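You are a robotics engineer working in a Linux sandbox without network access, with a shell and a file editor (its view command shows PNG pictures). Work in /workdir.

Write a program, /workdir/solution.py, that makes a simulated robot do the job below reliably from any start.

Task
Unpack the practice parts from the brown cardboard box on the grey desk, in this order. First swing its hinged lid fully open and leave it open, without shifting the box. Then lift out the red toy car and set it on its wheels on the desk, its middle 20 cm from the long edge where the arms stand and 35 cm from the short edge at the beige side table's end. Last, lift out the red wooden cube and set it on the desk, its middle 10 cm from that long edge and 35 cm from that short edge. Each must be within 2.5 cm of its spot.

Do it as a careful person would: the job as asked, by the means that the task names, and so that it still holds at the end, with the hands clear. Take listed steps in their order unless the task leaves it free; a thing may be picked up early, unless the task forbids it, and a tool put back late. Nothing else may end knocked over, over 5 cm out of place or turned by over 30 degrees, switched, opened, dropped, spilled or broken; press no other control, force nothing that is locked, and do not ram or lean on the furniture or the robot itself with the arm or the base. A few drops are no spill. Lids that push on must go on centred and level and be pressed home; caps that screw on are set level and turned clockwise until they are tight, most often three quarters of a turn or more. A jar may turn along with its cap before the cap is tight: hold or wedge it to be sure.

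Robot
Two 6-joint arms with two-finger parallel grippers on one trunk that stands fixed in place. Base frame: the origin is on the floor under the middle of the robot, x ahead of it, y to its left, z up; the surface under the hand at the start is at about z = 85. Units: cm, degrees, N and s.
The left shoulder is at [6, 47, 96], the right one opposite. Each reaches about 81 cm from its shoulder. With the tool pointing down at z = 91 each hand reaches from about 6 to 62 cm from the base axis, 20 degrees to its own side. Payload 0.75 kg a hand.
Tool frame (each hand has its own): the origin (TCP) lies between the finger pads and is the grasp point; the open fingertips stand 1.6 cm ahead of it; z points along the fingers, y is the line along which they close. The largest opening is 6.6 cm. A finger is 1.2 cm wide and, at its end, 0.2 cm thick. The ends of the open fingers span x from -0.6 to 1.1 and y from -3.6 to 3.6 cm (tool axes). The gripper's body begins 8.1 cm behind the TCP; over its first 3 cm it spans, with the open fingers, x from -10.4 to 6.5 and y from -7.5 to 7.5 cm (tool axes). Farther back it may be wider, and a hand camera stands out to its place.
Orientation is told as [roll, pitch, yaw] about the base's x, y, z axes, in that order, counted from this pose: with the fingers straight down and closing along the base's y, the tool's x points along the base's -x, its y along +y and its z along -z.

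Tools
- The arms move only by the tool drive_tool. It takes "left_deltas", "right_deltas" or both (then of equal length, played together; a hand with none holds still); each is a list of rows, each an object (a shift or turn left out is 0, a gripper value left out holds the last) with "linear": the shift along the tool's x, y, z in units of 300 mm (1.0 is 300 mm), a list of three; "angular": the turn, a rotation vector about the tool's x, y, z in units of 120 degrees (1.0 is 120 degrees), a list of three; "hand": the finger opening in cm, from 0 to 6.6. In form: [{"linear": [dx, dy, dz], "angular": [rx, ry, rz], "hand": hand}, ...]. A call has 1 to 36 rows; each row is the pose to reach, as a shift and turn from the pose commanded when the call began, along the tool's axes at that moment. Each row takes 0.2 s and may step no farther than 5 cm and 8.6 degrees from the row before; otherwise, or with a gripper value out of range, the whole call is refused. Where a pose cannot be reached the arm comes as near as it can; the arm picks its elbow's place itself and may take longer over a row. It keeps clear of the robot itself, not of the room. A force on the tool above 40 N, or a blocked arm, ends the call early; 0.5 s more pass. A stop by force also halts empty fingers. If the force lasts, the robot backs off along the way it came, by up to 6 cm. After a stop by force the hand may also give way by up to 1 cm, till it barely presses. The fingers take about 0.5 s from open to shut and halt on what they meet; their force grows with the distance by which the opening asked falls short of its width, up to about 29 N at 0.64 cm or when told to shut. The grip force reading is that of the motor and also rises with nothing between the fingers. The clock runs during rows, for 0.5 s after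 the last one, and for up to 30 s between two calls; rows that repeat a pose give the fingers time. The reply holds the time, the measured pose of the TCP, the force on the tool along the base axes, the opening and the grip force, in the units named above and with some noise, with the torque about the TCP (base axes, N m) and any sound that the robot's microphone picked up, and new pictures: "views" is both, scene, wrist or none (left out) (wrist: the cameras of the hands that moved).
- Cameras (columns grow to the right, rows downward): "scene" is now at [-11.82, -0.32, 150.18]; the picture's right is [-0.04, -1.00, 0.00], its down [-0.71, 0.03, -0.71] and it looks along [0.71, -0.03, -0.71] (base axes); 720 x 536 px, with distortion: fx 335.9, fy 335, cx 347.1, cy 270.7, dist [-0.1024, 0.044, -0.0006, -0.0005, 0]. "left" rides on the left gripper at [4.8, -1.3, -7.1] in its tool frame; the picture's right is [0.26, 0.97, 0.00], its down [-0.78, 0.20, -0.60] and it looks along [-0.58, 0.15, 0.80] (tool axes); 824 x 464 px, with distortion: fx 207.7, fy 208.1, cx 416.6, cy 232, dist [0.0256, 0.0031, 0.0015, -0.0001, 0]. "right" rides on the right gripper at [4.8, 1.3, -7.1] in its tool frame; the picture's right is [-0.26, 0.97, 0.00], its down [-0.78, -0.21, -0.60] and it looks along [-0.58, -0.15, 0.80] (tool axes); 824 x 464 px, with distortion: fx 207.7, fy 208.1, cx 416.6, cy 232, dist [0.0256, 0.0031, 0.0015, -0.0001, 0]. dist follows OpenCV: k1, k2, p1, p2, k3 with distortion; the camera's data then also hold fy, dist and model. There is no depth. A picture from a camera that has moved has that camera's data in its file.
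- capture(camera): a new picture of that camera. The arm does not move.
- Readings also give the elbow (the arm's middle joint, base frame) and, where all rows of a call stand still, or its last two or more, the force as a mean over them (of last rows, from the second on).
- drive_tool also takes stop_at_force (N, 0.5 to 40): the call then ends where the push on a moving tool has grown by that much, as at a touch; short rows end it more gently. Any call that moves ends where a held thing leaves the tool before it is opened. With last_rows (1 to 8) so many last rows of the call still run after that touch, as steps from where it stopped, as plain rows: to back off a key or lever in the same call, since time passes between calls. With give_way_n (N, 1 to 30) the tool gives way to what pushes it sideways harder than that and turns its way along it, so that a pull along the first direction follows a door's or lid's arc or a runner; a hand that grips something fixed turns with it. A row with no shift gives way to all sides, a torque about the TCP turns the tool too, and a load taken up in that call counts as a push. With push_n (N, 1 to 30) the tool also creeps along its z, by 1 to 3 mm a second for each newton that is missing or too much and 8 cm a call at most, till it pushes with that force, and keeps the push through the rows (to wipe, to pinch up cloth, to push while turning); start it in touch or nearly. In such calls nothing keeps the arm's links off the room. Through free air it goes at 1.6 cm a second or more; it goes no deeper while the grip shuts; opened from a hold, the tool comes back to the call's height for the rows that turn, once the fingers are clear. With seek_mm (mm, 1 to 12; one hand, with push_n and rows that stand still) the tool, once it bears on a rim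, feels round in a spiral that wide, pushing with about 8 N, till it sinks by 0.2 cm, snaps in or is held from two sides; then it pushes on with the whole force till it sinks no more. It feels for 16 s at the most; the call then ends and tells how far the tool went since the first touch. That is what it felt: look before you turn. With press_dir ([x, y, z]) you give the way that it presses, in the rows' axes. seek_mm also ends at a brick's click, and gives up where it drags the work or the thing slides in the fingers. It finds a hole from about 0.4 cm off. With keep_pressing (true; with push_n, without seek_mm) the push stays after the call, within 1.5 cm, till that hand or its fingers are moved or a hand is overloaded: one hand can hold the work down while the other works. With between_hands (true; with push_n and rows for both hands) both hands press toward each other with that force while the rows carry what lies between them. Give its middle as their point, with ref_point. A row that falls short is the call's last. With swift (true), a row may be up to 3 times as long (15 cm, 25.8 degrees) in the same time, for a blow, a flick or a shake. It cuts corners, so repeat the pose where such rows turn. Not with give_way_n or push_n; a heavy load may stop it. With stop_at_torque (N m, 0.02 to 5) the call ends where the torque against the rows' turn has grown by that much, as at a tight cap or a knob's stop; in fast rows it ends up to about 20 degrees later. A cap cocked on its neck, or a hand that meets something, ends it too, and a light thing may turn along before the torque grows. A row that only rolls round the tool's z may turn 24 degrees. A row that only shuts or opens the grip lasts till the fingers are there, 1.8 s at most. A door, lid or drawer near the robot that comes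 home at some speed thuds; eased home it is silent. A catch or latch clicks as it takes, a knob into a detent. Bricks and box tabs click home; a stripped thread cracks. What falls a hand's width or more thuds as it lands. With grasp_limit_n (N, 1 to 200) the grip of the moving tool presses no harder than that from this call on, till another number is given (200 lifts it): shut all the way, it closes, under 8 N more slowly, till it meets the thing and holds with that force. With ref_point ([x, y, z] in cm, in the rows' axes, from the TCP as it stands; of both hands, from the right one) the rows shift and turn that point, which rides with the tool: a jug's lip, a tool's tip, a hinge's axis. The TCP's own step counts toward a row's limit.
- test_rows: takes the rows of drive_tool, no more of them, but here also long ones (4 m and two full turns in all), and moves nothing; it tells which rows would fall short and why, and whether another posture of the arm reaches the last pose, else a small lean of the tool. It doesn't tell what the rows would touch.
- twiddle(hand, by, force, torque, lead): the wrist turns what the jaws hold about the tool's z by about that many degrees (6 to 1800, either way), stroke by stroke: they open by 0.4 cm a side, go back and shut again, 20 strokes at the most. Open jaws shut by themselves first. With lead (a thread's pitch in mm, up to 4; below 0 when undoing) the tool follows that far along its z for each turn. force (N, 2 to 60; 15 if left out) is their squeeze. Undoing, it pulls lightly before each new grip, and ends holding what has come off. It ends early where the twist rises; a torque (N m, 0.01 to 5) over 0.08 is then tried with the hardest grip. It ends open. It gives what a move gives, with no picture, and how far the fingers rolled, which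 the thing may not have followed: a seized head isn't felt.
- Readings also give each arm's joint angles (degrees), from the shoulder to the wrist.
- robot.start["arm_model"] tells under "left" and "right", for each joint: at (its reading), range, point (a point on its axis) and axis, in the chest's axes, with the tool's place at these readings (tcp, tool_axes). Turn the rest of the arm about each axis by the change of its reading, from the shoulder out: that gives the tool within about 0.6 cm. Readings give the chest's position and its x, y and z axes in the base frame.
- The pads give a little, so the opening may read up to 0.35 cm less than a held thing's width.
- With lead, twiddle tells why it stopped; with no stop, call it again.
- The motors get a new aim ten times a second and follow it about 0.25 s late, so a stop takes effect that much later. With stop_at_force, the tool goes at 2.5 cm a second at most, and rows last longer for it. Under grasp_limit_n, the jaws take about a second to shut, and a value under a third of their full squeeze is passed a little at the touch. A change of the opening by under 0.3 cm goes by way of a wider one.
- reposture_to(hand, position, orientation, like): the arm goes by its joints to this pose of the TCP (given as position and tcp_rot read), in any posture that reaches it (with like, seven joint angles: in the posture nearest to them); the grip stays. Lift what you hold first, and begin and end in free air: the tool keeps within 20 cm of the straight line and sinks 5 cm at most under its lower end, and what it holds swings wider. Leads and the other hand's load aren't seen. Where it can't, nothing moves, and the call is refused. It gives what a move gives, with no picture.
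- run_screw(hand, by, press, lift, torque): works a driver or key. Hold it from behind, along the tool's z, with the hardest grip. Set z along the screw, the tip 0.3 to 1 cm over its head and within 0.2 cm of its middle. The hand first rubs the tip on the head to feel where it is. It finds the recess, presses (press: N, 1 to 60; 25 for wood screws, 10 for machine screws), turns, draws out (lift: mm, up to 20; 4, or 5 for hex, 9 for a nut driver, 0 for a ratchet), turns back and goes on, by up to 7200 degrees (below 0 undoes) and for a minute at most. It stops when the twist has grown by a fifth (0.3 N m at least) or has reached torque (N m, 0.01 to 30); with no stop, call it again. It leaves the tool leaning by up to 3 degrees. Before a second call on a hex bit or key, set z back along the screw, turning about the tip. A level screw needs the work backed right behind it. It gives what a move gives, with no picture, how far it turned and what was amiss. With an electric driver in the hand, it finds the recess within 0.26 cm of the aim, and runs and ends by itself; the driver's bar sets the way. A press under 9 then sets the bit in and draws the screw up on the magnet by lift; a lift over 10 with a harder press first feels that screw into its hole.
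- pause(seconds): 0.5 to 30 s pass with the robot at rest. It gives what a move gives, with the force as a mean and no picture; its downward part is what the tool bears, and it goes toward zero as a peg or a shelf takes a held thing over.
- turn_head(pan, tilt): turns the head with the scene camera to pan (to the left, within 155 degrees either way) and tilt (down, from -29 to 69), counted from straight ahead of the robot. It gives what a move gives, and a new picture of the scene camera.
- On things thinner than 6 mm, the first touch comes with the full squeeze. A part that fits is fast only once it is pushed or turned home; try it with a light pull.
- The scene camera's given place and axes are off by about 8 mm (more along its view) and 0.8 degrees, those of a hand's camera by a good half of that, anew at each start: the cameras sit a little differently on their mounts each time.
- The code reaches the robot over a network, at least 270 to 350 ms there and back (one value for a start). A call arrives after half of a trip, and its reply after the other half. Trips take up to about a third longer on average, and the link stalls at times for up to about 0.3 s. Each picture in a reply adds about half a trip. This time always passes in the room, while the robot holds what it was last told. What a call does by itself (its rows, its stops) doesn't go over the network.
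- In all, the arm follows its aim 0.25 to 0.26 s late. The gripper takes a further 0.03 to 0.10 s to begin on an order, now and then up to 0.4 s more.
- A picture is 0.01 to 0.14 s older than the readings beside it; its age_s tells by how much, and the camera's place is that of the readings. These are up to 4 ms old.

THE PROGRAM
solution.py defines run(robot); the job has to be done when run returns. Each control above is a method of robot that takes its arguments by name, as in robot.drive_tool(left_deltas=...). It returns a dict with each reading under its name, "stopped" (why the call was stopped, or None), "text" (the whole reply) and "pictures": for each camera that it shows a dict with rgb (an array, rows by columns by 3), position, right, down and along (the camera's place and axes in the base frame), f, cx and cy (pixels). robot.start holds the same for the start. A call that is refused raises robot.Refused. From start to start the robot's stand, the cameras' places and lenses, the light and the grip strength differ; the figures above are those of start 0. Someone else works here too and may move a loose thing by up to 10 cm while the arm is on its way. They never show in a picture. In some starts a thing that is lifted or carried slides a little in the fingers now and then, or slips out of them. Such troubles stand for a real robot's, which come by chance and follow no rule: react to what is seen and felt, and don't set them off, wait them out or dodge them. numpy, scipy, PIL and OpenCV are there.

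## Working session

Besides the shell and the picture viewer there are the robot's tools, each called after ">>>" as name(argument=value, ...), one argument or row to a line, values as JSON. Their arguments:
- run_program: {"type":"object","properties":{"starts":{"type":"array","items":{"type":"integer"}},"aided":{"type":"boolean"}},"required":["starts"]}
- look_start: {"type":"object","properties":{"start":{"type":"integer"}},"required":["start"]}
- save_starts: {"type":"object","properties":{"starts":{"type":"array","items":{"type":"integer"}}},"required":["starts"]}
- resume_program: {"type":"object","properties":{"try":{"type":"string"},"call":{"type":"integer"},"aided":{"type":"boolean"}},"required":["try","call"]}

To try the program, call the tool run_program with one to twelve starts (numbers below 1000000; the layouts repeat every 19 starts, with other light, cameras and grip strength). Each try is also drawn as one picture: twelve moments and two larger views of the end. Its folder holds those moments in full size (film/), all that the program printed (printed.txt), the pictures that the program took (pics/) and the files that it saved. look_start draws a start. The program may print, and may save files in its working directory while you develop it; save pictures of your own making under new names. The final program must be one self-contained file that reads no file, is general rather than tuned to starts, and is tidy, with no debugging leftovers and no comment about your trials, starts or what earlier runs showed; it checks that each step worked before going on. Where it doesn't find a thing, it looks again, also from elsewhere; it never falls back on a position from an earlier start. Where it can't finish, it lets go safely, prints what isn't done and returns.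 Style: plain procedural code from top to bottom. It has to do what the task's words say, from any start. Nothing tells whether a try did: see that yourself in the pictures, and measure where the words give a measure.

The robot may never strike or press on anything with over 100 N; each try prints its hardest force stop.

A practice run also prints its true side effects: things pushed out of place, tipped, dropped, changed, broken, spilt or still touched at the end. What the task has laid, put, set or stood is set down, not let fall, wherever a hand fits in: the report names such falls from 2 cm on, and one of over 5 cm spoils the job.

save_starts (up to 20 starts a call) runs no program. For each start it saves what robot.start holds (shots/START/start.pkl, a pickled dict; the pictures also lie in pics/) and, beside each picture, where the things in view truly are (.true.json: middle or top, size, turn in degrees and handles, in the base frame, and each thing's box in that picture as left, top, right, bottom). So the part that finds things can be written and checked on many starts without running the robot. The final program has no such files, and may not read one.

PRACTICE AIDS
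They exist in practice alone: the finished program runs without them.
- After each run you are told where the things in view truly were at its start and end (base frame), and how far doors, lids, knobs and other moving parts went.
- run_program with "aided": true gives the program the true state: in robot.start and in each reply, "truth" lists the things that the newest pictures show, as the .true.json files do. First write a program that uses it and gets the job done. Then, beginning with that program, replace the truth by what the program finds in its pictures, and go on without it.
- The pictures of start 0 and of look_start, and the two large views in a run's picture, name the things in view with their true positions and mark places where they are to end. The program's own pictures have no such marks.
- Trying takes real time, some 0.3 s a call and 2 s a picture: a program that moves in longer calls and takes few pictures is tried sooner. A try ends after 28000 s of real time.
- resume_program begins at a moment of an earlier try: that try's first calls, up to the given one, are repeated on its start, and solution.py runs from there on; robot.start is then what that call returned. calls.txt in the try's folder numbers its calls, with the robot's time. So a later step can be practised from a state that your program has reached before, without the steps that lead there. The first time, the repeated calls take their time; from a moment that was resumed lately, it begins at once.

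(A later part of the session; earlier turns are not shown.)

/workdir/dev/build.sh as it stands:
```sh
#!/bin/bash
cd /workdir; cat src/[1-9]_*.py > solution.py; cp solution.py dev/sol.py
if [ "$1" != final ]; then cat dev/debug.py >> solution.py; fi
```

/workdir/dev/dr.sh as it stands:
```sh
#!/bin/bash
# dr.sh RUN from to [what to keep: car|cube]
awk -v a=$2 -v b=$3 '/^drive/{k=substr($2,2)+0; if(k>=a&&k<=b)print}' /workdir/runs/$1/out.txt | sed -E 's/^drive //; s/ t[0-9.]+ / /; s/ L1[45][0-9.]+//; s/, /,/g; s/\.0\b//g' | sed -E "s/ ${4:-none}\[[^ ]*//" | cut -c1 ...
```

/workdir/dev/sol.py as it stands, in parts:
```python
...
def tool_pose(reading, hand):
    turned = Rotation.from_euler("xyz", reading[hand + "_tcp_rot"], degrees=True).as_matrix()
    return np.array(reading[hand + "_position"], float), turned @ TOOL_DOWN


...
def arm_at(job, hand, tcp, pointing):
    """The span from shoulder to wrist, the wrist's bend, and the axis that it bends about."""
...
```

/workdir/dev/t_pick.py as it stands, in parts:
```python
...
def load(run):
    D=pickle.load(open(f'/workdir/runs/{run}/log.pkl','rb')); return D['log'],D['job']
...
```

```bash
cd /workdir; bash dev/dr.sh 023_start9 40 126 cube | cut -c1-150; grep -v '^drive\|^hand_look' runs/023_start9/out.txt | head -0; sed -n 1,5p runs/023_start9/calls.txt
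```

```text
#40 r n13 [42.19,-14.39,98.12] [-0.3,-15.6,35.1] F[-10.9,-10.7,-3.2] w6.6  car[43.1,-13.8,86.6]/-140/0 B[41.1,14.9]/-89
#41 r n4 [43.36,-14.67,93.22] [-2.5,-11.1,42.6] F[-3.3,-1.2,3.6] w5.3  car[43.1,-13.8,86.6]/-140/0 B[41.1,14.9]/-89
#42 r n4 [43.35,-14.9,91.35] [-1.6,-10.8,43] F[0.8,2.5,6.5] w5.3  car[43.1,-13.8,86.6]/-140/0 B[41.1,14.9]/-89
#43 r n5 [43.62,-14.81,88.59] [-1.8,-10.1,42.7] F[3.3,1.8,6] w5.3  car[43.1,-13.8,86.6]/-140/0 B[41.1,14.9]/-89
#44 r n2 [43.67,-14.73,87.53] [-2.1,-9.9,43] F[3.3,1.2,5.2] w5.3  car[43.1,-13.8,86.6]/-140/0 B[41.1,14.9]/-89
#45 r n2 [43.78,-14.55,86.73] [-1.9,-10.6,43] F[3.7,1.4,6] w5.3  car[43.1,-13.8,86.6]/-140/0 B[41.1,14.9]/-89
#46 r n3 [43.78,-14.52,86.63] [-2,-10.9,43.2] F[1.3,0,4.8] w2.81  car[43.2,-13.8,86.6]/-140/0 B[41.1,14.9]/-89
#47 r n8 [43.39,-14.87,91.47] [-1.9,-7.9,42.9] F[0.1,-0.6,-7.9] w0  car[41,-15.8,86.6]/-143/0 B[41.1,14.9]/-89
#48 r n16 [28.33,-37.81,107.79] [0.3,0,22.6] F[9.7,5.6,5.5] w0  car[40.9,-15.8,86.6]/-143/0 B[41.1,14.9]/-89
#49 r n1 [28.28,-37.9,107.76] [0.3,0,22.5] F[9.7,5.5,4.3] w0  car[40.9,-15.8,86.6]/-143/0 B[41.1,14.9]/-89
#50 r n12 [39.44,-16.55,97.44] [-0.2,-14.9,33.8] F[-9.6,-11.3,-2.3] w6.55  car[40.9,-15.8,86.6]/-143/0 B[41.1,14.9]/-89
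#51 r n4 [41.44,-16.6,92.74] [-2.2,-6.6,39.8] F[-14.3,-10.4,-2.3] w5.36  car[40.9,-15.8,86.6]/-143/0 B[41.1,14.9]/-89
#52 r n3 [41.56,-16.67,91.72] [-1.5,-5.7,39.7] F[2.8,2.9,5.5] w5.36  car[40.9,-15.8,86.6]/-143/0 B[41.1,14.9]/-89
#53 r n5 [41.45,-16.92,88.78] [-1.5,-5.3,40.2] F[0.7,2.2,5.4] w5.36  car[40.9,-15.8,86.6]/-143/0 B[41.1,14.9]/-89
#54 r n3 [41.58,-16.75,87.65] [-1.3,-5.1,40.1] F[1.9,2,5.4] w5.36  car[40.9,-15.8,86.6]/-143/0 B[41.1,14.9]/-89
#55 r n3 [41.69,-16.63,86.76] [-1.2,-5.4,40] F[2.8,1.2,5.9] w5.36  car[40.9,-15.8,86.6]/-143/0 B[41.1,14.9]/-89
#56 r n3 [41.7,-16.62,86.71] [-1.4,-5.5,40] F[-2.6,-2.3,4.8] w2.81  car[41,-15.9,86.6]/-143/0 B[41.1,14.9]/-89
#57 r n15 [28.16,-37.92,108.03] [0.3,0,22.3] F[9.9,5.8,5.4] w0  car[40.7,-17.1,86.6]/-176/0 B[41.1,14.9]/-89
#58 r n1 [28.1,-38.01,107.97] [0.3,0.1,22.1] F[10.8,5.7,4.4] w0  car[40.7,-17.1,86.6]/-176/0 B[41.1,14.9]/-89
#59 r n13 [42.21,-16.38,97.27] [-0.2,14.6,3.1] F[-18.8,-14.6,-6.2] w6.6  car[40.7,-17.1,86.6]/-176/0 B[41.1,14.9]/-89
#60 r n4 [41.61,-18.59,92.18] [-0.6,11.6,7.5] F[18.2,13.8,0.3] w5.3  car[40.7,-17.1,86.6]/-176/0 B[41.1,14.9]/-89
#61 r n2 [41.51,-18.58,91.39] [0.1,9.9,7.1] F[17.6,12.1,0.2] w5.3  car[40.7,-17.1,86.6]/-176/0 B[41.1,14.9]/-89
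#62 r n5 [41.21,-18.03,90.09] [0.7,8.4,6.8] F[7.1,4.3,3.4] w5.3  car[40.7,-17.1,86.6]/-176/0 B[41.1,14.9]/-89
#63 r n5 [41.14,-18.01,88.14] [0.3,9.6,7] F[1.4,0.6,5.1] w5.3  car[40.7,-17.1,86.6]/-176/0 B[41.1,14.9]/-89
#64 r n4 [41.03,-18.18,86.91] [0.1,9.9,6.9] F[3.7,1.9,5.3] w5.3  car[40.7,-17.1,86.6]/-176/0 B[41.1,14.9]/-89
#65 r n3 [41.11,-18.34,86.85] [-0.1,10.1,6.8] F[6,4.5,10.1] w2.83  car[40.7,-17.4,86.6]/-176/0 B[41.1,14.9]/-89
#66 r n8 [40.79,-18.51,91.53] [-1.4,12.6,7] F[-0.1,-0.7,-8.6] w2.83  car[40.4,-17.6,91.2]/-175/3 B[41.1,14.9]/-89
#67 r n3 [41.16,-18.4,93.98] [-0.1,9.9,6.7] F[-0.4,-1,-7.9] w2.94  car[39.3,-16.4,87.2]/-170/85 B[41.1,14.9]/-89
#68 r n14 [28.42,-37.88,108.12] [0.3,0.2,22.6] F[10.2,5,6.1] w0  car[38.4,-13.9,86.1]/150/179 B[41.1,14.9]/-89
#69 r n1 [28.35,-37.98,108.08] [0.3,0.4,22.6] F[9,5.3,6.1] w0  car[38.4,-13.9,86.1]/150/179 B[41.1,14.9]/-89
#70 r n13 [37.61,-13.43,97.95] [-0.2,-5.3,-26.7] F[-11.2,-14.3,-3.8] w6.55  car[38.4,-13.9,86.1]/150/179 B[41.1,14.9]/-89
#71 r n4 [38.8,-14.7,94.37] [-3.6,-6.4,-27] F[1.9,2.3,6.1] w5.36  car[38.4,-13.9,86.1]/150/179 B[41.1,14.9]/-89
#72 r n4 [38.94,-15.15,92.13] [-4.3,-6.1,-26.5] F[1.9,3.3,5.9] w5.36  car[38.4,-13.9,86.1]/150/179 B[41.1,14.9]/-89
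#73 r n5 [39.02,-14.99,89.71] [-4.3,-6,-26.4] F[1.5,3.2,6] w5.36  car[38.4,-13.9,86.1]/150/179 B[41.1,14.9]/-89
#74 r n3 [39,-15.23,88.5] [-4.2,-6.2,-27] F[1.8,3.5,5.1] w5.36  car[38.4,-13.9,86.1]/150/179 B[41.1,14.9]/-89
#75 r n2 [39.11,-15.21,87.76] [-4.2,-6.2,-27.1] F[-0.7,0.2,4.3] w5.36  car[38.4,-13.9,86.1]/150/179 B[41.1,14.9]/-89
#76 r n3 [39.14,-15.27,87.63] [-4.4,-6.2,-27] F[7.2,8.3,9.4] w2.81  car[38.3,-14,86.1]/150/178 B[41.1,14.9]/-89
#77 r n15 [28.07,-37.85,107.95] [0.3,-0.2,22.3] F[10.1,4.6,6.4] w0  car[37.4,-14.9,86.1]/144/179 B[41.1,14.9]/-89
#78 r n1 [28,-37.96,107.94] [0.3,-0.1,22.3] F[8.6,5.5,3.7] w0  car[37.4,-14.9,86.1]/144/179 B[41.1,14.9]/-89
#79 r n13 [37.13,-14.23,97.89] [0,-5.1,-32.3] F[-10.9,-13.6,-4.5] w6.6  car[37.4,-14.9,86.1]/144/179 B[41.1,14.9]/-89
#80 r n4 [38,-15.96,94.31] [-2.8,-2.5,-33] F[1.1,2.6,6.9] w5.3  car[37.4,-14.9,86.1]/144/179 B[41.1,14.9]/-89
#81 r n4 [37.97,-16.26,92.12] [-3.5,-1,-32.8] F[0.9,3.1,6.6] w5.3  car[37.4,-14.9,86.1]/144/179 B[41.1,14.9]/-89
#82 r n5 [37.99,-16.48,89.6] [-3.5,-1.2,-32.7] F[2.5,2.1,6] w5.3  car[37.4,-14.9,86.1]/144/179 B[41.1,14.9]/-89
#83 r n3 [38.08,-16.4,88.41] [-3.6,-1.2,-32.8] F[2.6,2.5,5.6] w5.3  car[37.4,-14.9,86.1]/144/179 B[41.1,14.9]/-89
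#84 r n2 [38.03,-16.25,87.65] [-3.3,-1.3,-32.6] F[2.4,1.7,5.5] w5.3  car[37.4,-14.9,86.1]/144/179 B[41.1,14.9]/-89
#85 r n3 [37.95,-16.2,87.61] [-3.3,-1.2,-32.6] F[-5.3,-5.2,3.7] w2.81  car[37.3,-15,86.1]/144/178 B[41.1,14.9]/-89
#86 r n8 [37.77,-16.46,92.4] [-5.9,-0.8,-32.8] F[-0.3,-0.6,-9] w2.81  car[37.1,-15.3,90.7]/144/178 B[41.1,14.9]/-89
#87 r n3 [37.88,-16.24,94.65] [-3.4,-1.1,-32.4] F[-0.7,-0.7,-8.6] w2.81  car[37.2,-15,93]/145/179 B[41.1,14.9]/-89
#88 r n24 [42.05,-11.27,96.73] [-56,-2.2,100.3] F[1.7,1.2,4.8] w2.81  car[41.4,-10.1,95.3]/-79/126 B[41.1,14.9]/-89
#89 r n8 [44.83,-11.18,89.87] [-53.6,1,100.8] F[-9,-10.4,2] w2.81  car[44,-10.3,88.2]/-79/129 B[41.1,14.9]/-89
#90 r n3 [45.28,-10.78,88.89] [-53.9,0.2,100.9] F[-9.4,-10,4.1] w2.81  car[44.5,-9.9,87.2]/-79/129 B[41.1,14.9]/-89
#91 r n1 [45.37,-10.7,88.55] [-53.9,0.1,100.8] F[-7.8,-9.5,4.7] w2.81  car[44.5,-9.8,86.9]/-79/129 B[41.1,14.9]/-89
#92 r n1 [45.44,-10.61,88.46] [-54.2,-0.2,100.9] F[-3.6,-2.3,4.9] w2.81  car[44.6,-9.8,86.7]/-79/128 B[41.1,14.9]/-89
#93 r n1 [45.52,-10.55,88.4] [-54.5,-0.3,100.9] F[-4.6,-4.1,6.7] w2.81  car[44.6,-9.7,86.7]/-79/128 B[41.1,14.9]/-89
#94 r n1 [45.58,-10.48,88.42] [-54.8,-0.3,101.1] F[-5.5,-5.2,8.1] w2.81  car[44.7,-9.6,86.7]/-79/128 B[41.1,14.9]/-89
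#95 r n1 [45.59,-10.47,88.38] [-54.5,0.3,101.4] F[-0.3,-1.4,0.8] w2.81  car[44.7,-9.6,86.7]/-79/128 B[41.1,14.9]/-89
#96 r n4 [45.72,-10.54,88.54] [-54.5,-0.1,100.9] F[0.1,1,3.4] w4  car[44.5,-9.6,86.6]/-79/119 B[41.1,14.9]/-89
#97 r n22 [27.66,-37.99,107.25] [0.2,0.9,22.5] F[3,2.1,-6.5] w4.08  car[44.3,-9.6,86.6]/-79/113 B[41.1,14.9]/-89
#98 r n1 [27.64,-38.03,107.29] [0.4,1,22.3] F[1.4,1.3,-6.6] w4.08  car[44.3,-9.6,86.6]/-79/113 B[41.1,14.9]/-89
#99 r n16 [48.34,-11.6,99.74] [25.8,-31.9,86.7] F[-0.5,0.1,3.1] w6.58  car[44.3,-9.6,86.6]/-79/113 B[41.1,14.9]/-89
#100 r n5 [46.93,-11.6,92.24] [32.6,-29.2,94.6] F[15.8,7.8,1.2] w4.68  car[44.3,-9.6,86.6]/-79/113 B[41.1,14.9]/-89
#101 r n3 [45.73,-11.62,91.15] [33.8,-27.8,87] F[-13.6,-7.3,-4.8] w4.68  car[43.4,-9.7,86.6]/-91/113 B[41.1,14.9]/-89
#102 r n21 [28.01,-37.78,108.31] [0.7,-0.3,22.4] F[9.5,5.3,5.5] w4.68  car[43.3,-9.7,86.6]/-93/113 B[41.1,14.9]/-89
#103 r n1 [27.94,-37.86,108.32] [0.6,-0.2,22.3] F[9.7,4.4,4.7] w4.68  car[43.3,-9.7,86.6]/-93/113 B[41.1,14.9]/-89
#104 r n15 [45.93,-11.84,98.6] [24.5,-22.3,75.5] F[-21.8,-12.9,-4.8] w6.58  car[43.3,-9.7,86.6]/-93/113 B[41.1,14.9]/-89
#105 r n3 [45.5,-12.11,95.85] [26.1,-21.5,80.2] F[1.9,2,3.8] w4.68  car[43.3,-9.7,86.6]/-93/113 B[41.1,14.9]/-89
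#106 r n5 [45.04,-11.92,92.79] [26.9,-20.6,80.1] F[5.1,2.2,5.8] w4.68  car[43.3,-9.7,86.6]/-93/113 B[41.1,14.9]/-89
#107 r n5 [44.57,-10.99,90.22] [26.6,-20.5,80.5] F[4.1,1.3,5.7] w4.68  car[43.3,-9.7,86.6]/-93/113 B[41.1,14.9]/-89
#108 r n3 [44.5,-10.5,88.72] [26.2,-20.8,80.5] F[4.9,2.1,5.3] w4.68  car[43.3,-9.7,86.6]/-93/113 B[41.1,14.9]/-89
#109 r n2 [44.34,-10.32,88.17] [26.8,-20.7,80.2] F[4.5,2,5] w4.68  car[43.3,-9.7,86.6]/-93/113 B[41.1,14.9]/-89
#110 r n3 [44.23,-10.3,88.06] [27.1,-20.6,80.3] F[-16.3,-10.3,2.3] w2.24  car[43.6,-9.7,86.6]/-94/114 B[41.1,14.9]/-89
#111 r n4 [43.82,-10.46,88.98] [29.2,-19.1,79.6] F[-1.6,-2,-8.2] w2.24  car[43.1,-9.9,87.6]/-94/117 B[41.1,14.9]/-89
#112 r n3 [44.15,-10.31,91.69] [27.2,-20.6,80.2] F[4.3,2.1,-7.9] w2.24  car[43.4,-9.5,90.1]/-93/113 B[41.1,14.9]/-89
#113 r n18 [43.28,-10.92,94.58] [-52.8,-14.2,90.8] F[4.5,3.7,2.7] w2.24  car[42.7,-10.2,92.9]/-107/44 B[41.1,14.9]/-89
#114 r n3 [44.41,-10.97,91.99] [-51.1,-12,90.5] F[-9.4,-11.1,1.4] w2.24  car[43.8,-10.3,90.2]/-107/44 B[41.1,14.9]/-89
#115 r n3 [44.71,-10.69,90.9] [-51.1,-12.6,90.5] F[-4.7,-4.6,4.2] w2.24  car[44,-10.1,89.1]/-107/45 B[41.1,14.9]/-89
#116 r n1 [44.75,-10.65,90.46] [-51.1,-12.5,90.5] F[-4.4,-5.4,3.9] w2.24  car[44.1,-10.1,88.6]/-107/45 B[41.1,14.9]/-89
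#117 r n1 [44.82,-10.6,90.32] [-51.2,-12.8,90.5] F[-2.4,-0.3,4.8] w2.24  car[44.1,-10,88.5]/-107/45 B[41.1,14.9]/-89
#118 r n1 [44.87,-10.54,90.06] [-51.3,-12.8,90.6] F[-0.4,1.3,3.8] w2.24  car[44.2,-9.9,88.2]/-107/45 B[41.1,14.9]/-89
#119 r n1 [44.92,-10.54,89.72] [-51.4,-12.9,90.4] F[0.9,2,4] w2.24  car[44.2,-10,87.8]/-107/45 B[41.1,14.9]/-89
#120 r n1 [44.92,-10.49,89.4] [-51.4,-12.9,90.5] F[0.7,2.1,5.7] w2.24  car[44.2,-9.9,87.5]/-107/45 B[41.1,14.9]/-89
#121 r n1 [44.91,-10.46,89.13] [-51.3,-13.1,90.5] F[-0.6,3.1,6.2] w2.24  car[44.2,-9.9,87.2]/-107/45 B[41.1,14.9]/-89
#122 r n1 [44.96,-10.41,89.13] [-51.5,-13.4,90.5] F[-1.9,-0.3,8] w2.24  car[44.2,-9.9,87.2]/-107/45 B[41.1,14.9]/-89
#123 r n1 [45.04,-10.3,89.14] [-51.9,-13.5,90.8] F[-3,2.1,10.8] w2.24  car[44.3,-9.8,87.2]/-107/45 B[41.1,14.9]/-89
#124 r n1 [45.01,-10.34,89.1] [-51.6,-13,90.9] F[1.2,0.2,2.2] w2.24  car[44.3,-9.8,87.2]/-107/45 B[41.1,14.9]/-89
#125 r n6 [44.88,-10.46,88.89] [-51.1,-12.9,90.8] F[0.2,1.6,2.4] w3.93  car[43.5,-9.6,87]/-107/26 B[41.1,14.9]/-89
#126 r n20 [27.83,-38.09,107.27] [0.3,1,22.2] F[0.7,1.5,-7.8] w3.93  car[42.4,-10.4,86.6]/-104/0 B[41.1,14.9]/-89
1 1.7 s turn_head
2 5.3 s drive_tool
3 6.4 s drive_tool
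4 11.9 s drive_tool
5 14.1 s drive_tool
```

```bash
cd /workdir; for r in runs/0{09,15,16,17,18,19,20,21,22,23}_*; do n=$(grep -c 'slipped out\|left the tool' $r/printed.txt); m=$(grep -c 'Once more.*\(slipped out\|left the tool\)' $r/printed.txt); [ $n -gt 0 ] && echo "$r $m"; done; cat runs/022_start9/printed.txt | cut -c1-150
```

```text
runs/018_start31 1
runs/018_start32 1
runs/022_start11 2
runs/022_start3 2
runs/022_start4 1
runs/023_start17 1
runs/023_start4 1
runs/023_start8 1
runs/023_start9 4
scenario 4 [('car', (0, -6), 25, 0, 2.6), ('cube', (-1.7, 3), 45, 0, 3.4)]
Done: the lid is open, and the car and the cube are on their spots.
```

```bash
cd /workdir; bash dev/dr.sh 023_start8 58 74 cube | cut -c1-130; python3 - <<'P'
import pickle
d=pickle.load(open('runs/023_start8/log.pkl','rb'))
for k in range(59,68): print(k, d['log'][k]['left_joint angles'], d['log'][k]['stopped'])
print(d['log'][0].keys())
s=pickle.load(open('shots/0/start.pkl','rb')); print(s['arm_model']['left']['range'])
P
```

```text
#58 r n13 [32.86,-8.75,105.32] [-0.5,-0.3,54.8] F[-11.2,-16.8,-8.6] w6.6  car[33.3,12,88.9]/-77/46 B[36.2,14.8]/-89
#59 r n10 [28.53,-37.52,107.79] [0.4,0.1,23] F[11.3,5.3,6.4] w6.6  car[33.3,12,88.9]/-77/46 B[36.2,14.8]/-89
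#60 l n14 [35.17,11.41,97.78] [0.9,29.2,-49.5] F[-19.6,25.1,-8.1] w6.6  car[33.3,12,88.9]/-77/46 B[36.2,14.8]/-89
#61 l n6 [36.08,10.26,96.45] [-14.7,21.1,-78.2] F[23.7,-28.6,5.9] w6.6  car[33.3,12,88.9]/-77/46 B[36.2,14.8]/-89
#62 l n4 [36.49,11.67,94.95] [-27.3,13.7,-73.8] F[23.8,-22.5,2.7] w4.1  car[33.3,12,88.9]/-77/46 B[36.2,14.8]/-89
#63 l n16 [37.54,11.53,101.77] [-26.1,12.9,-71.6] F[-25.7,21.8,-10.6] w4.1  car[33.3,12,88.9]/-77/46 B[36.2,14.8]/-89
#64 l n16 [37.57,11.52,101.92] [-25.9,12.8,-71.6] F[-12,9.6,-4] w4.1  car[33.3,12,88.9]/-77/46 B[36.2,14.8]/-89
#65 l n16 [37.6,11.5,101.84] [-26,12.5,-72.1] F[-0.6,0.6,0.9] w4.1  car[33.3,12,88.9]/-77/46 B[36.2,14.8]/-89
#66 r n1 [28.25,-37.73,107.78] [0.5,0.2,22.7] F[2.5,2.8,0] w6.6  car[33.3,12,88.9]/-77/46 B[36.2,14.8]/-89
#67 l n8 [34.89,19.7,102.38] [-0.5,0.9,-43.8] F[13.9,-13.3,5.4] w6.6  car[33.3,12,88.9]/-77/46 B[36.2,14.8]/-89
#68 l n13 [27.71,39.91,108.3] [-0.5,-0.6,-18] F[10.5,-3.4,8.8] w6.6  car[33.3,12,88.9]/-77/46 B[36.2,14.8]/-89
#69 l n14 [37.08,12.45,98.37] [-25.3,9.1,-83.2] F[-22.2,21.3,-7.6] w6.6  car[33.3,12,88.9]/-77/46 B[36.2,14.8]/-89
#70 l n17 [37.75,12.09,101.74] [-25.5,9.2,-83] F[-25.7,22.1,-11.7] w6.6  car[33.3,12,88.9]/-77/46 B[36.2,14.8]/-89
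#71 l n18 [37.8,12.11,101.79] [-25.5,8.9,-83.4] F[0.8,-1.2,2] w6.6  car[33.3,12,88.9]/-77/46 B[36.2,14.8]/-89
#72 l n18 [37.8,12.12,101.79] [-25.5,8.9,-83.4] F[-10.5,9.2,-4.5] w6.6  car[33.3,12,88.9]/-77/46 B[36.2,14.8]/-89
#73 r n1 [28.22,-37.76,107.87] [0.5,0,22.7] F[0.9,0.8,0.3] w6.6  car[33.3,12,88.9]/-77/46 B[36.2,14.8]/-89
#74 l n9 [35.27,19.51,102.44] [-0.4,1.1,-44] F[15.5,-13.3,5.3] w6.6  car[33.3,12,88.9]/-77/46 B[36.2,14.8]/-89
59 [18.6, -23.4, 0.0, 110.2, 0.1, 93.5, 0.4] None
60 [50.8, 46.8, 0.0, 37.5, -0.3, 125.0, 0.9] None
61 [49.4, 47.4, 0.0, 37.7, 3.6, 120.2, -25.0] None
62 [42.3, 42.8, 0.0, 50.5, 17.5, 111.6, -25.3] None
63 [41.6, 46.3, 0.0, 30.6, 20.2, 125.7, -18.5] None
64 [41.6, 46.4, 0.0, 29.9, 20.2, 126.0, -18.4] None
65 [41.6, 46.4, 0.0, 30.1, 20.1, 125.8, -19.0] None
66 [41.6, 46.4, 0.0, 30.1, 20.1, 125.8, -19.0] None
67 [43.1, 8.2, 0.0, 86.6, 0.5, 86.2, -0.7] None
dict_keys(['stopped', 't', 'left_position', 'left_tcp_rot', 'left_ft_force', 'left_torque', 'left_gripper_width', 'left_grasp_force', 'left_joint angles', 'left_elbow', 'right_position', 'right_tcp_rot', 'right_ft_force', 'right_torque', 'right_gripper_width', 'right_grasp_force', 'right_joint angles', 'right_elbow', "right joints allow a turn about the tool's z of", 'chest position', 'chest axes', 'head pan, tilt', 'truth', 'pictures'])
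[[-175.0, 175.0], [-104.0, 70.0], [0.0, 0.0], [2.0, 178.0], [-175.0, 175.0], [-105.0, 126.0], [-175.0, 175.0]]
```

```bash
cd /workdir; bash dev/build.sh; cd dev; python3 - <<'P'
import pickle, sol, numpy as np
d=pickle.load(open('../runs/023_start8/log.pkl','rb')); job=d['job']
for k in range(59,73):
    r=d['log'][k]; tcp,tool=sol.tool_pose(r,'left')
    print(k, r['left_joint angles'][5], np.round(sol.arm_at(job,'left',tcp,tool[:,2])[:2],1))
P
grep -n "fall\|short" ../runs/023_start8/calls.txt | head -3; python3 - <<'P'
import pickle
d=pickle.load(open('/workdir/runs/023_start8/log.pkl','rb'))
print({k:v for k,v in d['log'][63].items() if k not in('pictures','truth')})
P
```

```text
59 93.5 [39.4 94.3]
60 125.0 [ 59. 125.]
61 120.2 [ 59.  120.3]
62 111.6 [ 57.1 111.7]
63 125.7 [ 59.7 125.6]
64 126.0 [ 59.8 125.9]
65 125.8 [ 59.8 125.7]
66 125.8 [ 59.8 125.7]
67 86.2 [48.  86.6]
68 94.3 [39.4 95. ]
69 115.1 [ 57.7 115.3]
70 125.3 [ 59.6 125.5]
71 125.5 [ 59.6 125.5]
72 125.5 [ 59.6 125.5]
{'stopped': None, 't': 248.4, 'left_position': [37.54, 11.53, 101.77], 'left_tcp_rot': [-26.1, 12.9, -71.6], 'left_ft_force': [-25.7, 21.8, -10.6], 'left_torque': [-0.16, -0.3, 0.1], 'left_gripper_width': 4.1, 'left_grasp_force': 0.0, 'left_joint angles': [41.6, 46.3, 0.0, 30.6, 20.2, 125.7, -18.5], 'left_elbow': [25.31, 29.9, 112.4], 'left hand out of reach, approached as far as the arm can': 'row 3 (row 3: joint 5 at its end (1 is at the shoulder); short by 1.8 cm and 2.0 degrees)', 'right_position': [28.26, -37.72, 107.76], 'right_tcp_rot': [0.5, 0.2, 22.7], 'right_ft_force': [4.1, 0.9, 0.6], 'right_torque': [-0.01, -0.03, -0.02], 'right_gripper_width': 6.6, 'right_grasp_force': 0.0, 'right_joint angles': [22.2, -22.1, 0.0, 108.8, 0.5, 93.5, -0.5], 'right_elbow': [0.71, -49.19, 126.0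], "left joints allow a turn about the tool's z of": [150.0, -190.0], 'chest position': [0.01, 0.0, 95.99], 'chest axes': [[1.0, 0.0, 0.0], [0.0, 1.0, 0.0], [0.0, 0.0, 1.0]], 'head pan, tilt': [-8.0, 51.9]}
```

```bash
cd /workdir; python3 dev/ev.py 023_start17 023_start10 | cut -c1-200 | grep -v "^#.* see" | head -70
```

```text
== 023_start17
  #11 BOX [ 35.9  14.9 -90. ] l n3 [30.45, 14.99, 91.68]  w6.6
  #18 BOX [ 36.3  14.9 -90. ] l n3 [50.56, 13.75, 96.43]  w6.59
  #21 plan 'right' c (2.77) o (4.04) ([37.9,8.8,87.7]),([0.01,0.64,-0.77]),([-1.,0.02,0.])
  #22 plan 'right' c (4.06) o (4.04) ([36.6,8.5,88.2]),([0.01,0.57,-0.82]),([-1.,0.01,0.])
  #30 BOX [ 35.9  14.9 -91. ] r n19 [28.07, -37.74, 108.07]  w0.0
  #31 plan 'right' c (8.44) o (4.14) ([35.5,9.5,88.5]),([-0.35,0.64,-0.69]),([-0.9,-0.01,0.44])
  #32 plan 'right' c (12.39) o (4.14) ([34.5,8.9,88.8]),([-0.36,0.63,-0.69]),([0.9,0.04,-0.44])
  #34 plan 'right' c (11.18) o (4.14) ([34.4,8.8,89.]),([-0.35,0.63,-0.69]),([0.9,0.02,-0.44])
  #38 BOX [ 36.4  15.2 -90. ] r n3 [35.36, 8.71, 90.58]  w4.08
  #40 BOX [ 34.7  15.  -83. ] r n3 [35.05, 9.3, 90.46]  w0.0
  #41 BOX [ 31.9  13.1 -70. ] r n3 [34.69, 9.55, 90.17]  w4.14
  #42 BOX [ 33.6   8.5 -68. ] r n26 [29.68, -30.69, 106.52]  w4.12
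  #44 plan 'right' c (12.48) o (3.87) ([34.4,4.4,88.1]),([-0.4,0.45,-0.8]),([-0.89,-0.4,0.22])
  #45 plan 'right' c (15.9) o (3.87) ([32.6,5.,88.8]),([-0.37,0.39,-0.84]),([-0.9,-0.37,0.22])
  #50 BOX [ 33.1   8.3 -70. ] r n4 [32.65, 5.21, 88.9]  w3.89
DROPPED
  #57 plan 'right' c (8.49) o (4.14) ([35.,3.,88.1]),([-0.55,0.48,-0.69]),([0.84,0.33,-0.44])
  #58 plan 'right' c (12.12) o (4.14) ([33.7,2.4,88.9]),([-0.54,0.48,-0.69]),([0.84,0.32,-0.44])
  #63 BOX [ 33.5   8.4 -69. ] r n6 [34.4, 2.69, 90.35]  w4.08
  #85 plan 'left' c (3.42) o (6.4) ([34.4,16.3,87.6]),([0.6,0.24,-0.77]),([0.37,-0.93,0.])
  #86 plan 'left' c (4.87) o (5.6) ([32.3,15.9,87.9]),([0.46,0.2,-0.87]),([0.39,-0.92,0.])
DROPPED
  #99 plan 'left' c (10.61) o (4.7) ([28.8,18.8,88.7]),([0.11,-0.41,-0.91]),([0.97,0.25,0.])
  #100 plan 'left' c (17.73) o (4.7) ([26.9,18.9,90.2]),([0.14,-0.4,-0.91]),([0.94,0.34,0.])
  #107 BOX [ 32.9   8.7 -69. ] l n8 [26.56, 19.04, 95.58]  w3.89
== 023_start10
  #11 BOX [ 35.9   9.8 -90. ] l n3 [31.62, 11.08, 91.96]  w6.59
  #21 plan 'right' c (2.37) o (4.04) ([36.3,4.4,87.7]),([0.01,0.42,-0.91]),([-1.,0.03,0.])
  #22 plan 'right' c (2.97) o (4.04) ([36.2,3.8,87.5]),([-0.,0.42,-0.91]),([-1.,-0.01,0.])
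DROPPED
  #34 plan 'right' c (5.52) o (4.14) ([38.7,5.3,88.5]),([0.43,0.25,-0.87]),([-0.9,0.02,-0.44])
  #35 plan 'right' c (10.14) o (4.14) ([38.5,4.7,88.7]),([0.42,0.27,-0.87]),([-0.9,-0.03,-0.44])
  #40 BOX [ 36.3   9.8 -89. ] r n3 [38.34, 4.87, 88.83]  w4.1
  #58 plan 'left' c (1.08) o (6.4) ([36.7,17.6,88.1]),([0.5,-0.,-0.87]),([0.01,1.,0.])
  #59 plan 'left' c (1.53) o (6.4) ([36.5,17.6,88.3]),([0.5,0.02,-0.87]),([-0.04,1.,0.])
DROPPED
  #71 plan 'left' c (12.03) o (4.7) ([38.9,22.3,88.7]),([0.04,0.5,-0.87]),([-1.,0.07,0.])
  #72 plan 'left' c (17.41) o (4.7) ([38.2,22.2,89.6]),([-0.01,0.57,-0.82]),([-1.,-0.02,0.])
  #78 BOX [ 36.9  10.2 -92. ] l n3 [38.36, 22.79, 91.17]  w0.0
  #79 BOX [ 37.8  10.2 -93. ] l n3 [38.28, 22.84, 91.06]  w4.64
  #81 plan 'left' c (12.31) o (4.7) ([41.5,22.6,88.7]),([0.11,0.56,-0.82]),([-0.98,0.19,0.])
  #82 plan 'left' c (19.21) o (4.7) ([40.5,22.5,89.6]),([0.57,-0.,-0.82]),([0.01,1.,0.])
  #83 plan 'left' c (18.55) o (4.7) ([41.8,23.1,89.5]),([0.57,-0.06,-0.82]),([0.1,0.99,-0.])
  #89 BOX [ 38.    8.8 -93. ] l n3 [42.28, 23.14, 90.91]  w0.0
  #90 BOX [ 37.9  10.  -94. ] l n3 [42.04, 22.6, 90.95]  w4.64
  #91 BOX [ 37.6  10.6 -93. ] l n13 [28.32, 39.7, 106.83]  w4.68
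  #92 plan 'left' c (12.81) o (4.7) ([41.2,23.1,88.7]),([0.04,0.5,-0.87]),([-1.,0.08,0.])
  #93 plan 'left' c (18.57) o (4.7) ([40.7,23.3,89.6]),([-0.,0.57,-0.82]),([-1.,-0.,0.])
  #99 BOX [ 38.5  11.1 -95. ] l n3 [40.68, 23.64, 91.17]  w0.0
  #100 BOX [ 39.4  11.3 -98. ] l n3 [40.7, 23.74, 91.09]  w4.72
  #102 plan 'left' c (12.63) o (4.7) ([44.,23.6,89.8]),([0.1,0.49,-0.87]),([-0.98,0.21,0.])
  #103 plan 'left' c (18.8) o (4.7) ([43.6,23.7,89.6]),([0.04,0.57,-0.82]),([-1.,0.06,-0.])
  #109 BOX [  40.4   11.5 -100. ] l n3 [43.88, 24.34, 91.18]  w0.0
  #110 BOX [  41.3   11.5 -103. ] l n3 [43.81, 24.39, 91.08]  w4.68
  #112 plan 'left' c (12.67) o (4.7) ([47.2,24.,89.8]),([-0.16,-0.55,-0.82]),([0.96,-0.27,0.])
  #113 plan 'left' c (18.91) o (4.7) ([47.,24.1,90.1]),([-0.11,-0.56,-0.82]),([0.98,-0.2,0.])
  #117 plan 'left' c (12.76) o (4.7) ([47.,23.3,88.7]),([0.15,0.48,-0.87]),([-0.95,0.3,0.])
  #118 plan 'left' c (18.61) o (4.7) ([46.4,23.3,89.6]),([0.09,0.57,-0.82]),([-0.99,0.16,0.])
  #124 BOX [  42.3   11.8 -106. ] l n3 [46.73, 23.88, 91.07]  w0.0
  #125 BOX [  43.2   11.8 -109. ] l n3 [46.59, 23.91, 90.97]  w4.64
  #127 plan 'left' c (12.47) o (4.7) ([50.4,24.2,88.7]),([-0.17,-0.47,-0.87]),([0.94,-0.34,0.])
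```

```bash
cd /workdir; c(){ bash dev/dr.sh $1 $2 $3 $4 | sed -E 's/\] \[[^]]*\] F/] F/' | cut -c1-110; echo; }; c 023_start17 35 40 cube; c 023_start17 46 52 cube; c 023_start17 59 68 cube;  c 023_start10 36 42 cube; c 023_start10 73 78 car; c 023_start10 84 89 car
```

```text
#35 r n3 [35.85,6.35,95.26] F[13,11.7,3.9] w4.1  car[33.1,10.7,87]/-88/0 B[35.9,14.9]/-91
#36 r n3 [35.57,7.05,94.52] F[-1.2,-2.9,4.3] w4.1  car[33.1,10.7,87]/-88/0 B[35.9,14.9]/-91
#37 r n6 [35.12,7.95,91.22] F[-15.6,-19.4,4.8] w4.1  car[33.2,10.7,87.4]/-88/3 B[36.1,14.9]/-91
#38 r n3 [35.36,8.71,90.58] F[-14.9,-21.7,8.5] w4.08  car[33.6,11,88.3]/-88/10 B[36.4,15.2]/-90
#39 r n5 [35.4,9.09,90.55] F[-4.8,-12.2,16.3] w4.07  car[33.6,11.2,88.3]/-87/10 B[36.4,15.5]/-90
#40 r n3 [35.05,9.3,90.46] F[7,1.4,16.7] w0  car[32.2,11.6,88.4]/-84/11 B[34.7,15]/-83

#46 r n4 [33.95,3.82,95.45] F[4.4,4.5,5.2] w3.9  car[32,5,87]/-68/0 B[33.6,8.5]/-68
#47 r n4 [33.77,4.16,93.59] F[3.4,2.6,6.8] w3.9  car[32,5,87]/-68/0 B[33.6,8.5]/-68
#48 r n5 [33.13,4.67,90.79] F[4.1,2.1,6.7] w3.9  car[32,5,87]/-68/0 B[33.6,8.5]/-68
#49 r n3 [33.13,4.96,89.91] F[7.3,4,8.3] w3.89  car[31.9,5,87]/-68/0 B[33.6,8.5]/-68
#50 r n4 [32.65,5.21,88.9] F[6.7,4.5,8.7] w3.89  car[31.6,5.2,87]/-68/0 B[33.1,8.3]/-70
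#51 r n3 [32.54,5.27,88.83] F[0.6,-3.1,7.5] w2.97  car[31.9,5.4,87]/-69/0 B[33.2,8.3]/-69
#52 r n9 [32.28,5.14,94.1] F[-8.8,-11.6,-7.9] w2.92  car[31.7,5.3,92.1]/-69/5 B[33.2,8.3]/-69

#59 r n3 [35.64,0.58,93.4] F[25.4,20.8,-1.8] w4.1  car[32.5,3,87]/-69/0 B[33.2,8.3]/-69
#60 r n2 [35.34,1.23,93.32] F[22.5,19.6,-2.6] w4.1  car[32.5,3,87]/-69/0 B[33.2,8.3]/-69
#61 r n5 [34.59,2.15,92.38] F[13.1,10.7,1.7] w4.1  car[32.5,3,87]/-69/0 B[33.2,8.3]/-69
#62 r n5 [34.34,2.5,90.97] F[3,0.9,7.3] w4.1  car[32.5,3,87.1]/-69/1 B[33.2,8.3]/-69
#63 r n6 [34.4,2.69,90.35] F[1.9,-2.4,16.7] w4.08  car[32.8,3.1,87.9]/-69/7 B[33.5,8.4]/-69
#64 r n3 [34.4,2.8,90.33] F[5,0.1,16.2] w2.77  car[33.1,3.3,88.1]/-69/10 B[33.5,8.5]/-69
#65 r n8 [33.91,2.74,93.09] F[-7.8,-7.1,-7.6] w2.36  car[32.6,3.2,90.6]/-70/25 B[33.2,8.3]/-69
#66 r n5 [34.16,2.88,96.51] F[0.8,3.1,-8.5] w2.36  car[32.9,3.5,94]/-70/22 B[33.2,8.3]/-69
#67 r n11 [41.33,-14.26,98.11] F[15.6,7.8,-2.8] w2.34  car[40.6,-12.8,95.8]/-126/24 B[33.2,8.3]/-69
#68 r n6 [42,-11.69,94.09] F[-12.5,-9.4,1.3] w2.34  car[41.3,-10.1,91.9]/-128/23 B[33.2,8.3]/-69

#36 r n3 [36.99,4.08,95.8] F[-0.1,2.7,5.2] w4.1  car[38.9,4.4,87.5]/-90/31 B[36.2,9.8]/-90
#37 r n4 [37.45,4.06,93.11] F[0.6,2.2,5.8] w4.1  car[38.9,4.4,87.5]/-90/31 B[36.2,9.8]/-90
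#38 r n5 [37.92,4.37,90.29] F[-10.6,-17.1,0.8] w4.1  car[38.9,4.4,87.5]/-90/31 B[36.2,9.8]/-90
#39 r n2 [38.25,4.67,89.7] F[-5.9,-12.7,2.4] w4.1  car[38.9,4.4,87.5]/-90/31 B[36.2,9.8]/-90
#40 r n3 [38.34,4.87,88.83] F[-5.4,-11.1,3.1] w4.1  car[39,4.5,87.5]/-89/31 B[36.3,9.8]/-89
#41 r n3 [38.37,4.9,88.76] F[-8,-15.1,2.5] w2.81  car[38.9,4.5,87.5]/-90/28 B[36.3,9.8]/-89
#42 r n8 [38.4,4.55,92.53] F[0.8,2.7,-9] w2.81  car[38.9,4.2,91.2]/-89/27 B[36.3,9.8]/-89

#73 l n3 [38.26,20.16,96.13] F[-12.7,17.4,-3.1] w4.68  cube[38.7,22.1,87.4]/-90/0 B[36.3,9.8]/-89
#74 l n3 [38.1,20.58,93.98] F[8.4,-11.6,2] w4.68  cube[38.7,22.1,87.4]/-90/0 B[36.3,9.8]/-89
#75 l n5 [38.21,21.95,91.28] F[11.5,-15.7,-1.5] w4.68  cube[38.7,22.1,87.4]/-90/0 B[36.3,9.8]/-89
#76 l n2 [38.18,22.38,91.11] F[11.6,-17.4,5] w4.72  cube[38.7,22.3,87.4]/-90/0 B[36.3,9.8]/-89
#77 l n4 [38.39,22.52,91.02] F[7.9,-14.8,17.4] w4.72  cube[38.8,22.4,87.5]/-90/3 B[36.3,9.9]/-89
#78 l n3 [38.36,22.79,91.17] F[2.6,-6.1,17.4] w0  cube[40.2,22.6,87.4]/-92/0 B[36.9,10.2]/-92

#84 l n3 [39.83,23.25,97.27] F[0.9,-3.2,6.3] w4.68  cube[41.5,22.5,87.4]/-93/0 B[37.8,10.2]/-93
#85 l n4 [40.22,23.38,94.05] F[-9.4,7.4,0.6] w4.68  cube[41.5,22.5,87.4]/-93/0 B[37.8,10.2]/-93
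#86 l n4 [41.28,22.74,92.02] F[-5.4,3.3,3.6] w4.68  cube[41.5,22.5,87.4]/-93/0 B[37.8,10.2]/-93
#87 l n3 [41.77,22.74,91.03] F[0.9,-2.5,8] w4.68  cube[41.5,22.5,87.4]/-93/0 B[37.8,10.2]/-93
#88 l n4 [41.93,22.74,90.93] F[-3.1,-2.1,20.1] w4.68  cube[41.5,22.5,87.4]/-94/0 B[37.9,10.2]/-93
#89 l n3 [42.28,23.14,90.91] F[-0.7,2,16.9] w0  cube[41.6,21,87.4]/-93/0 B[38,8.8]/-93
```

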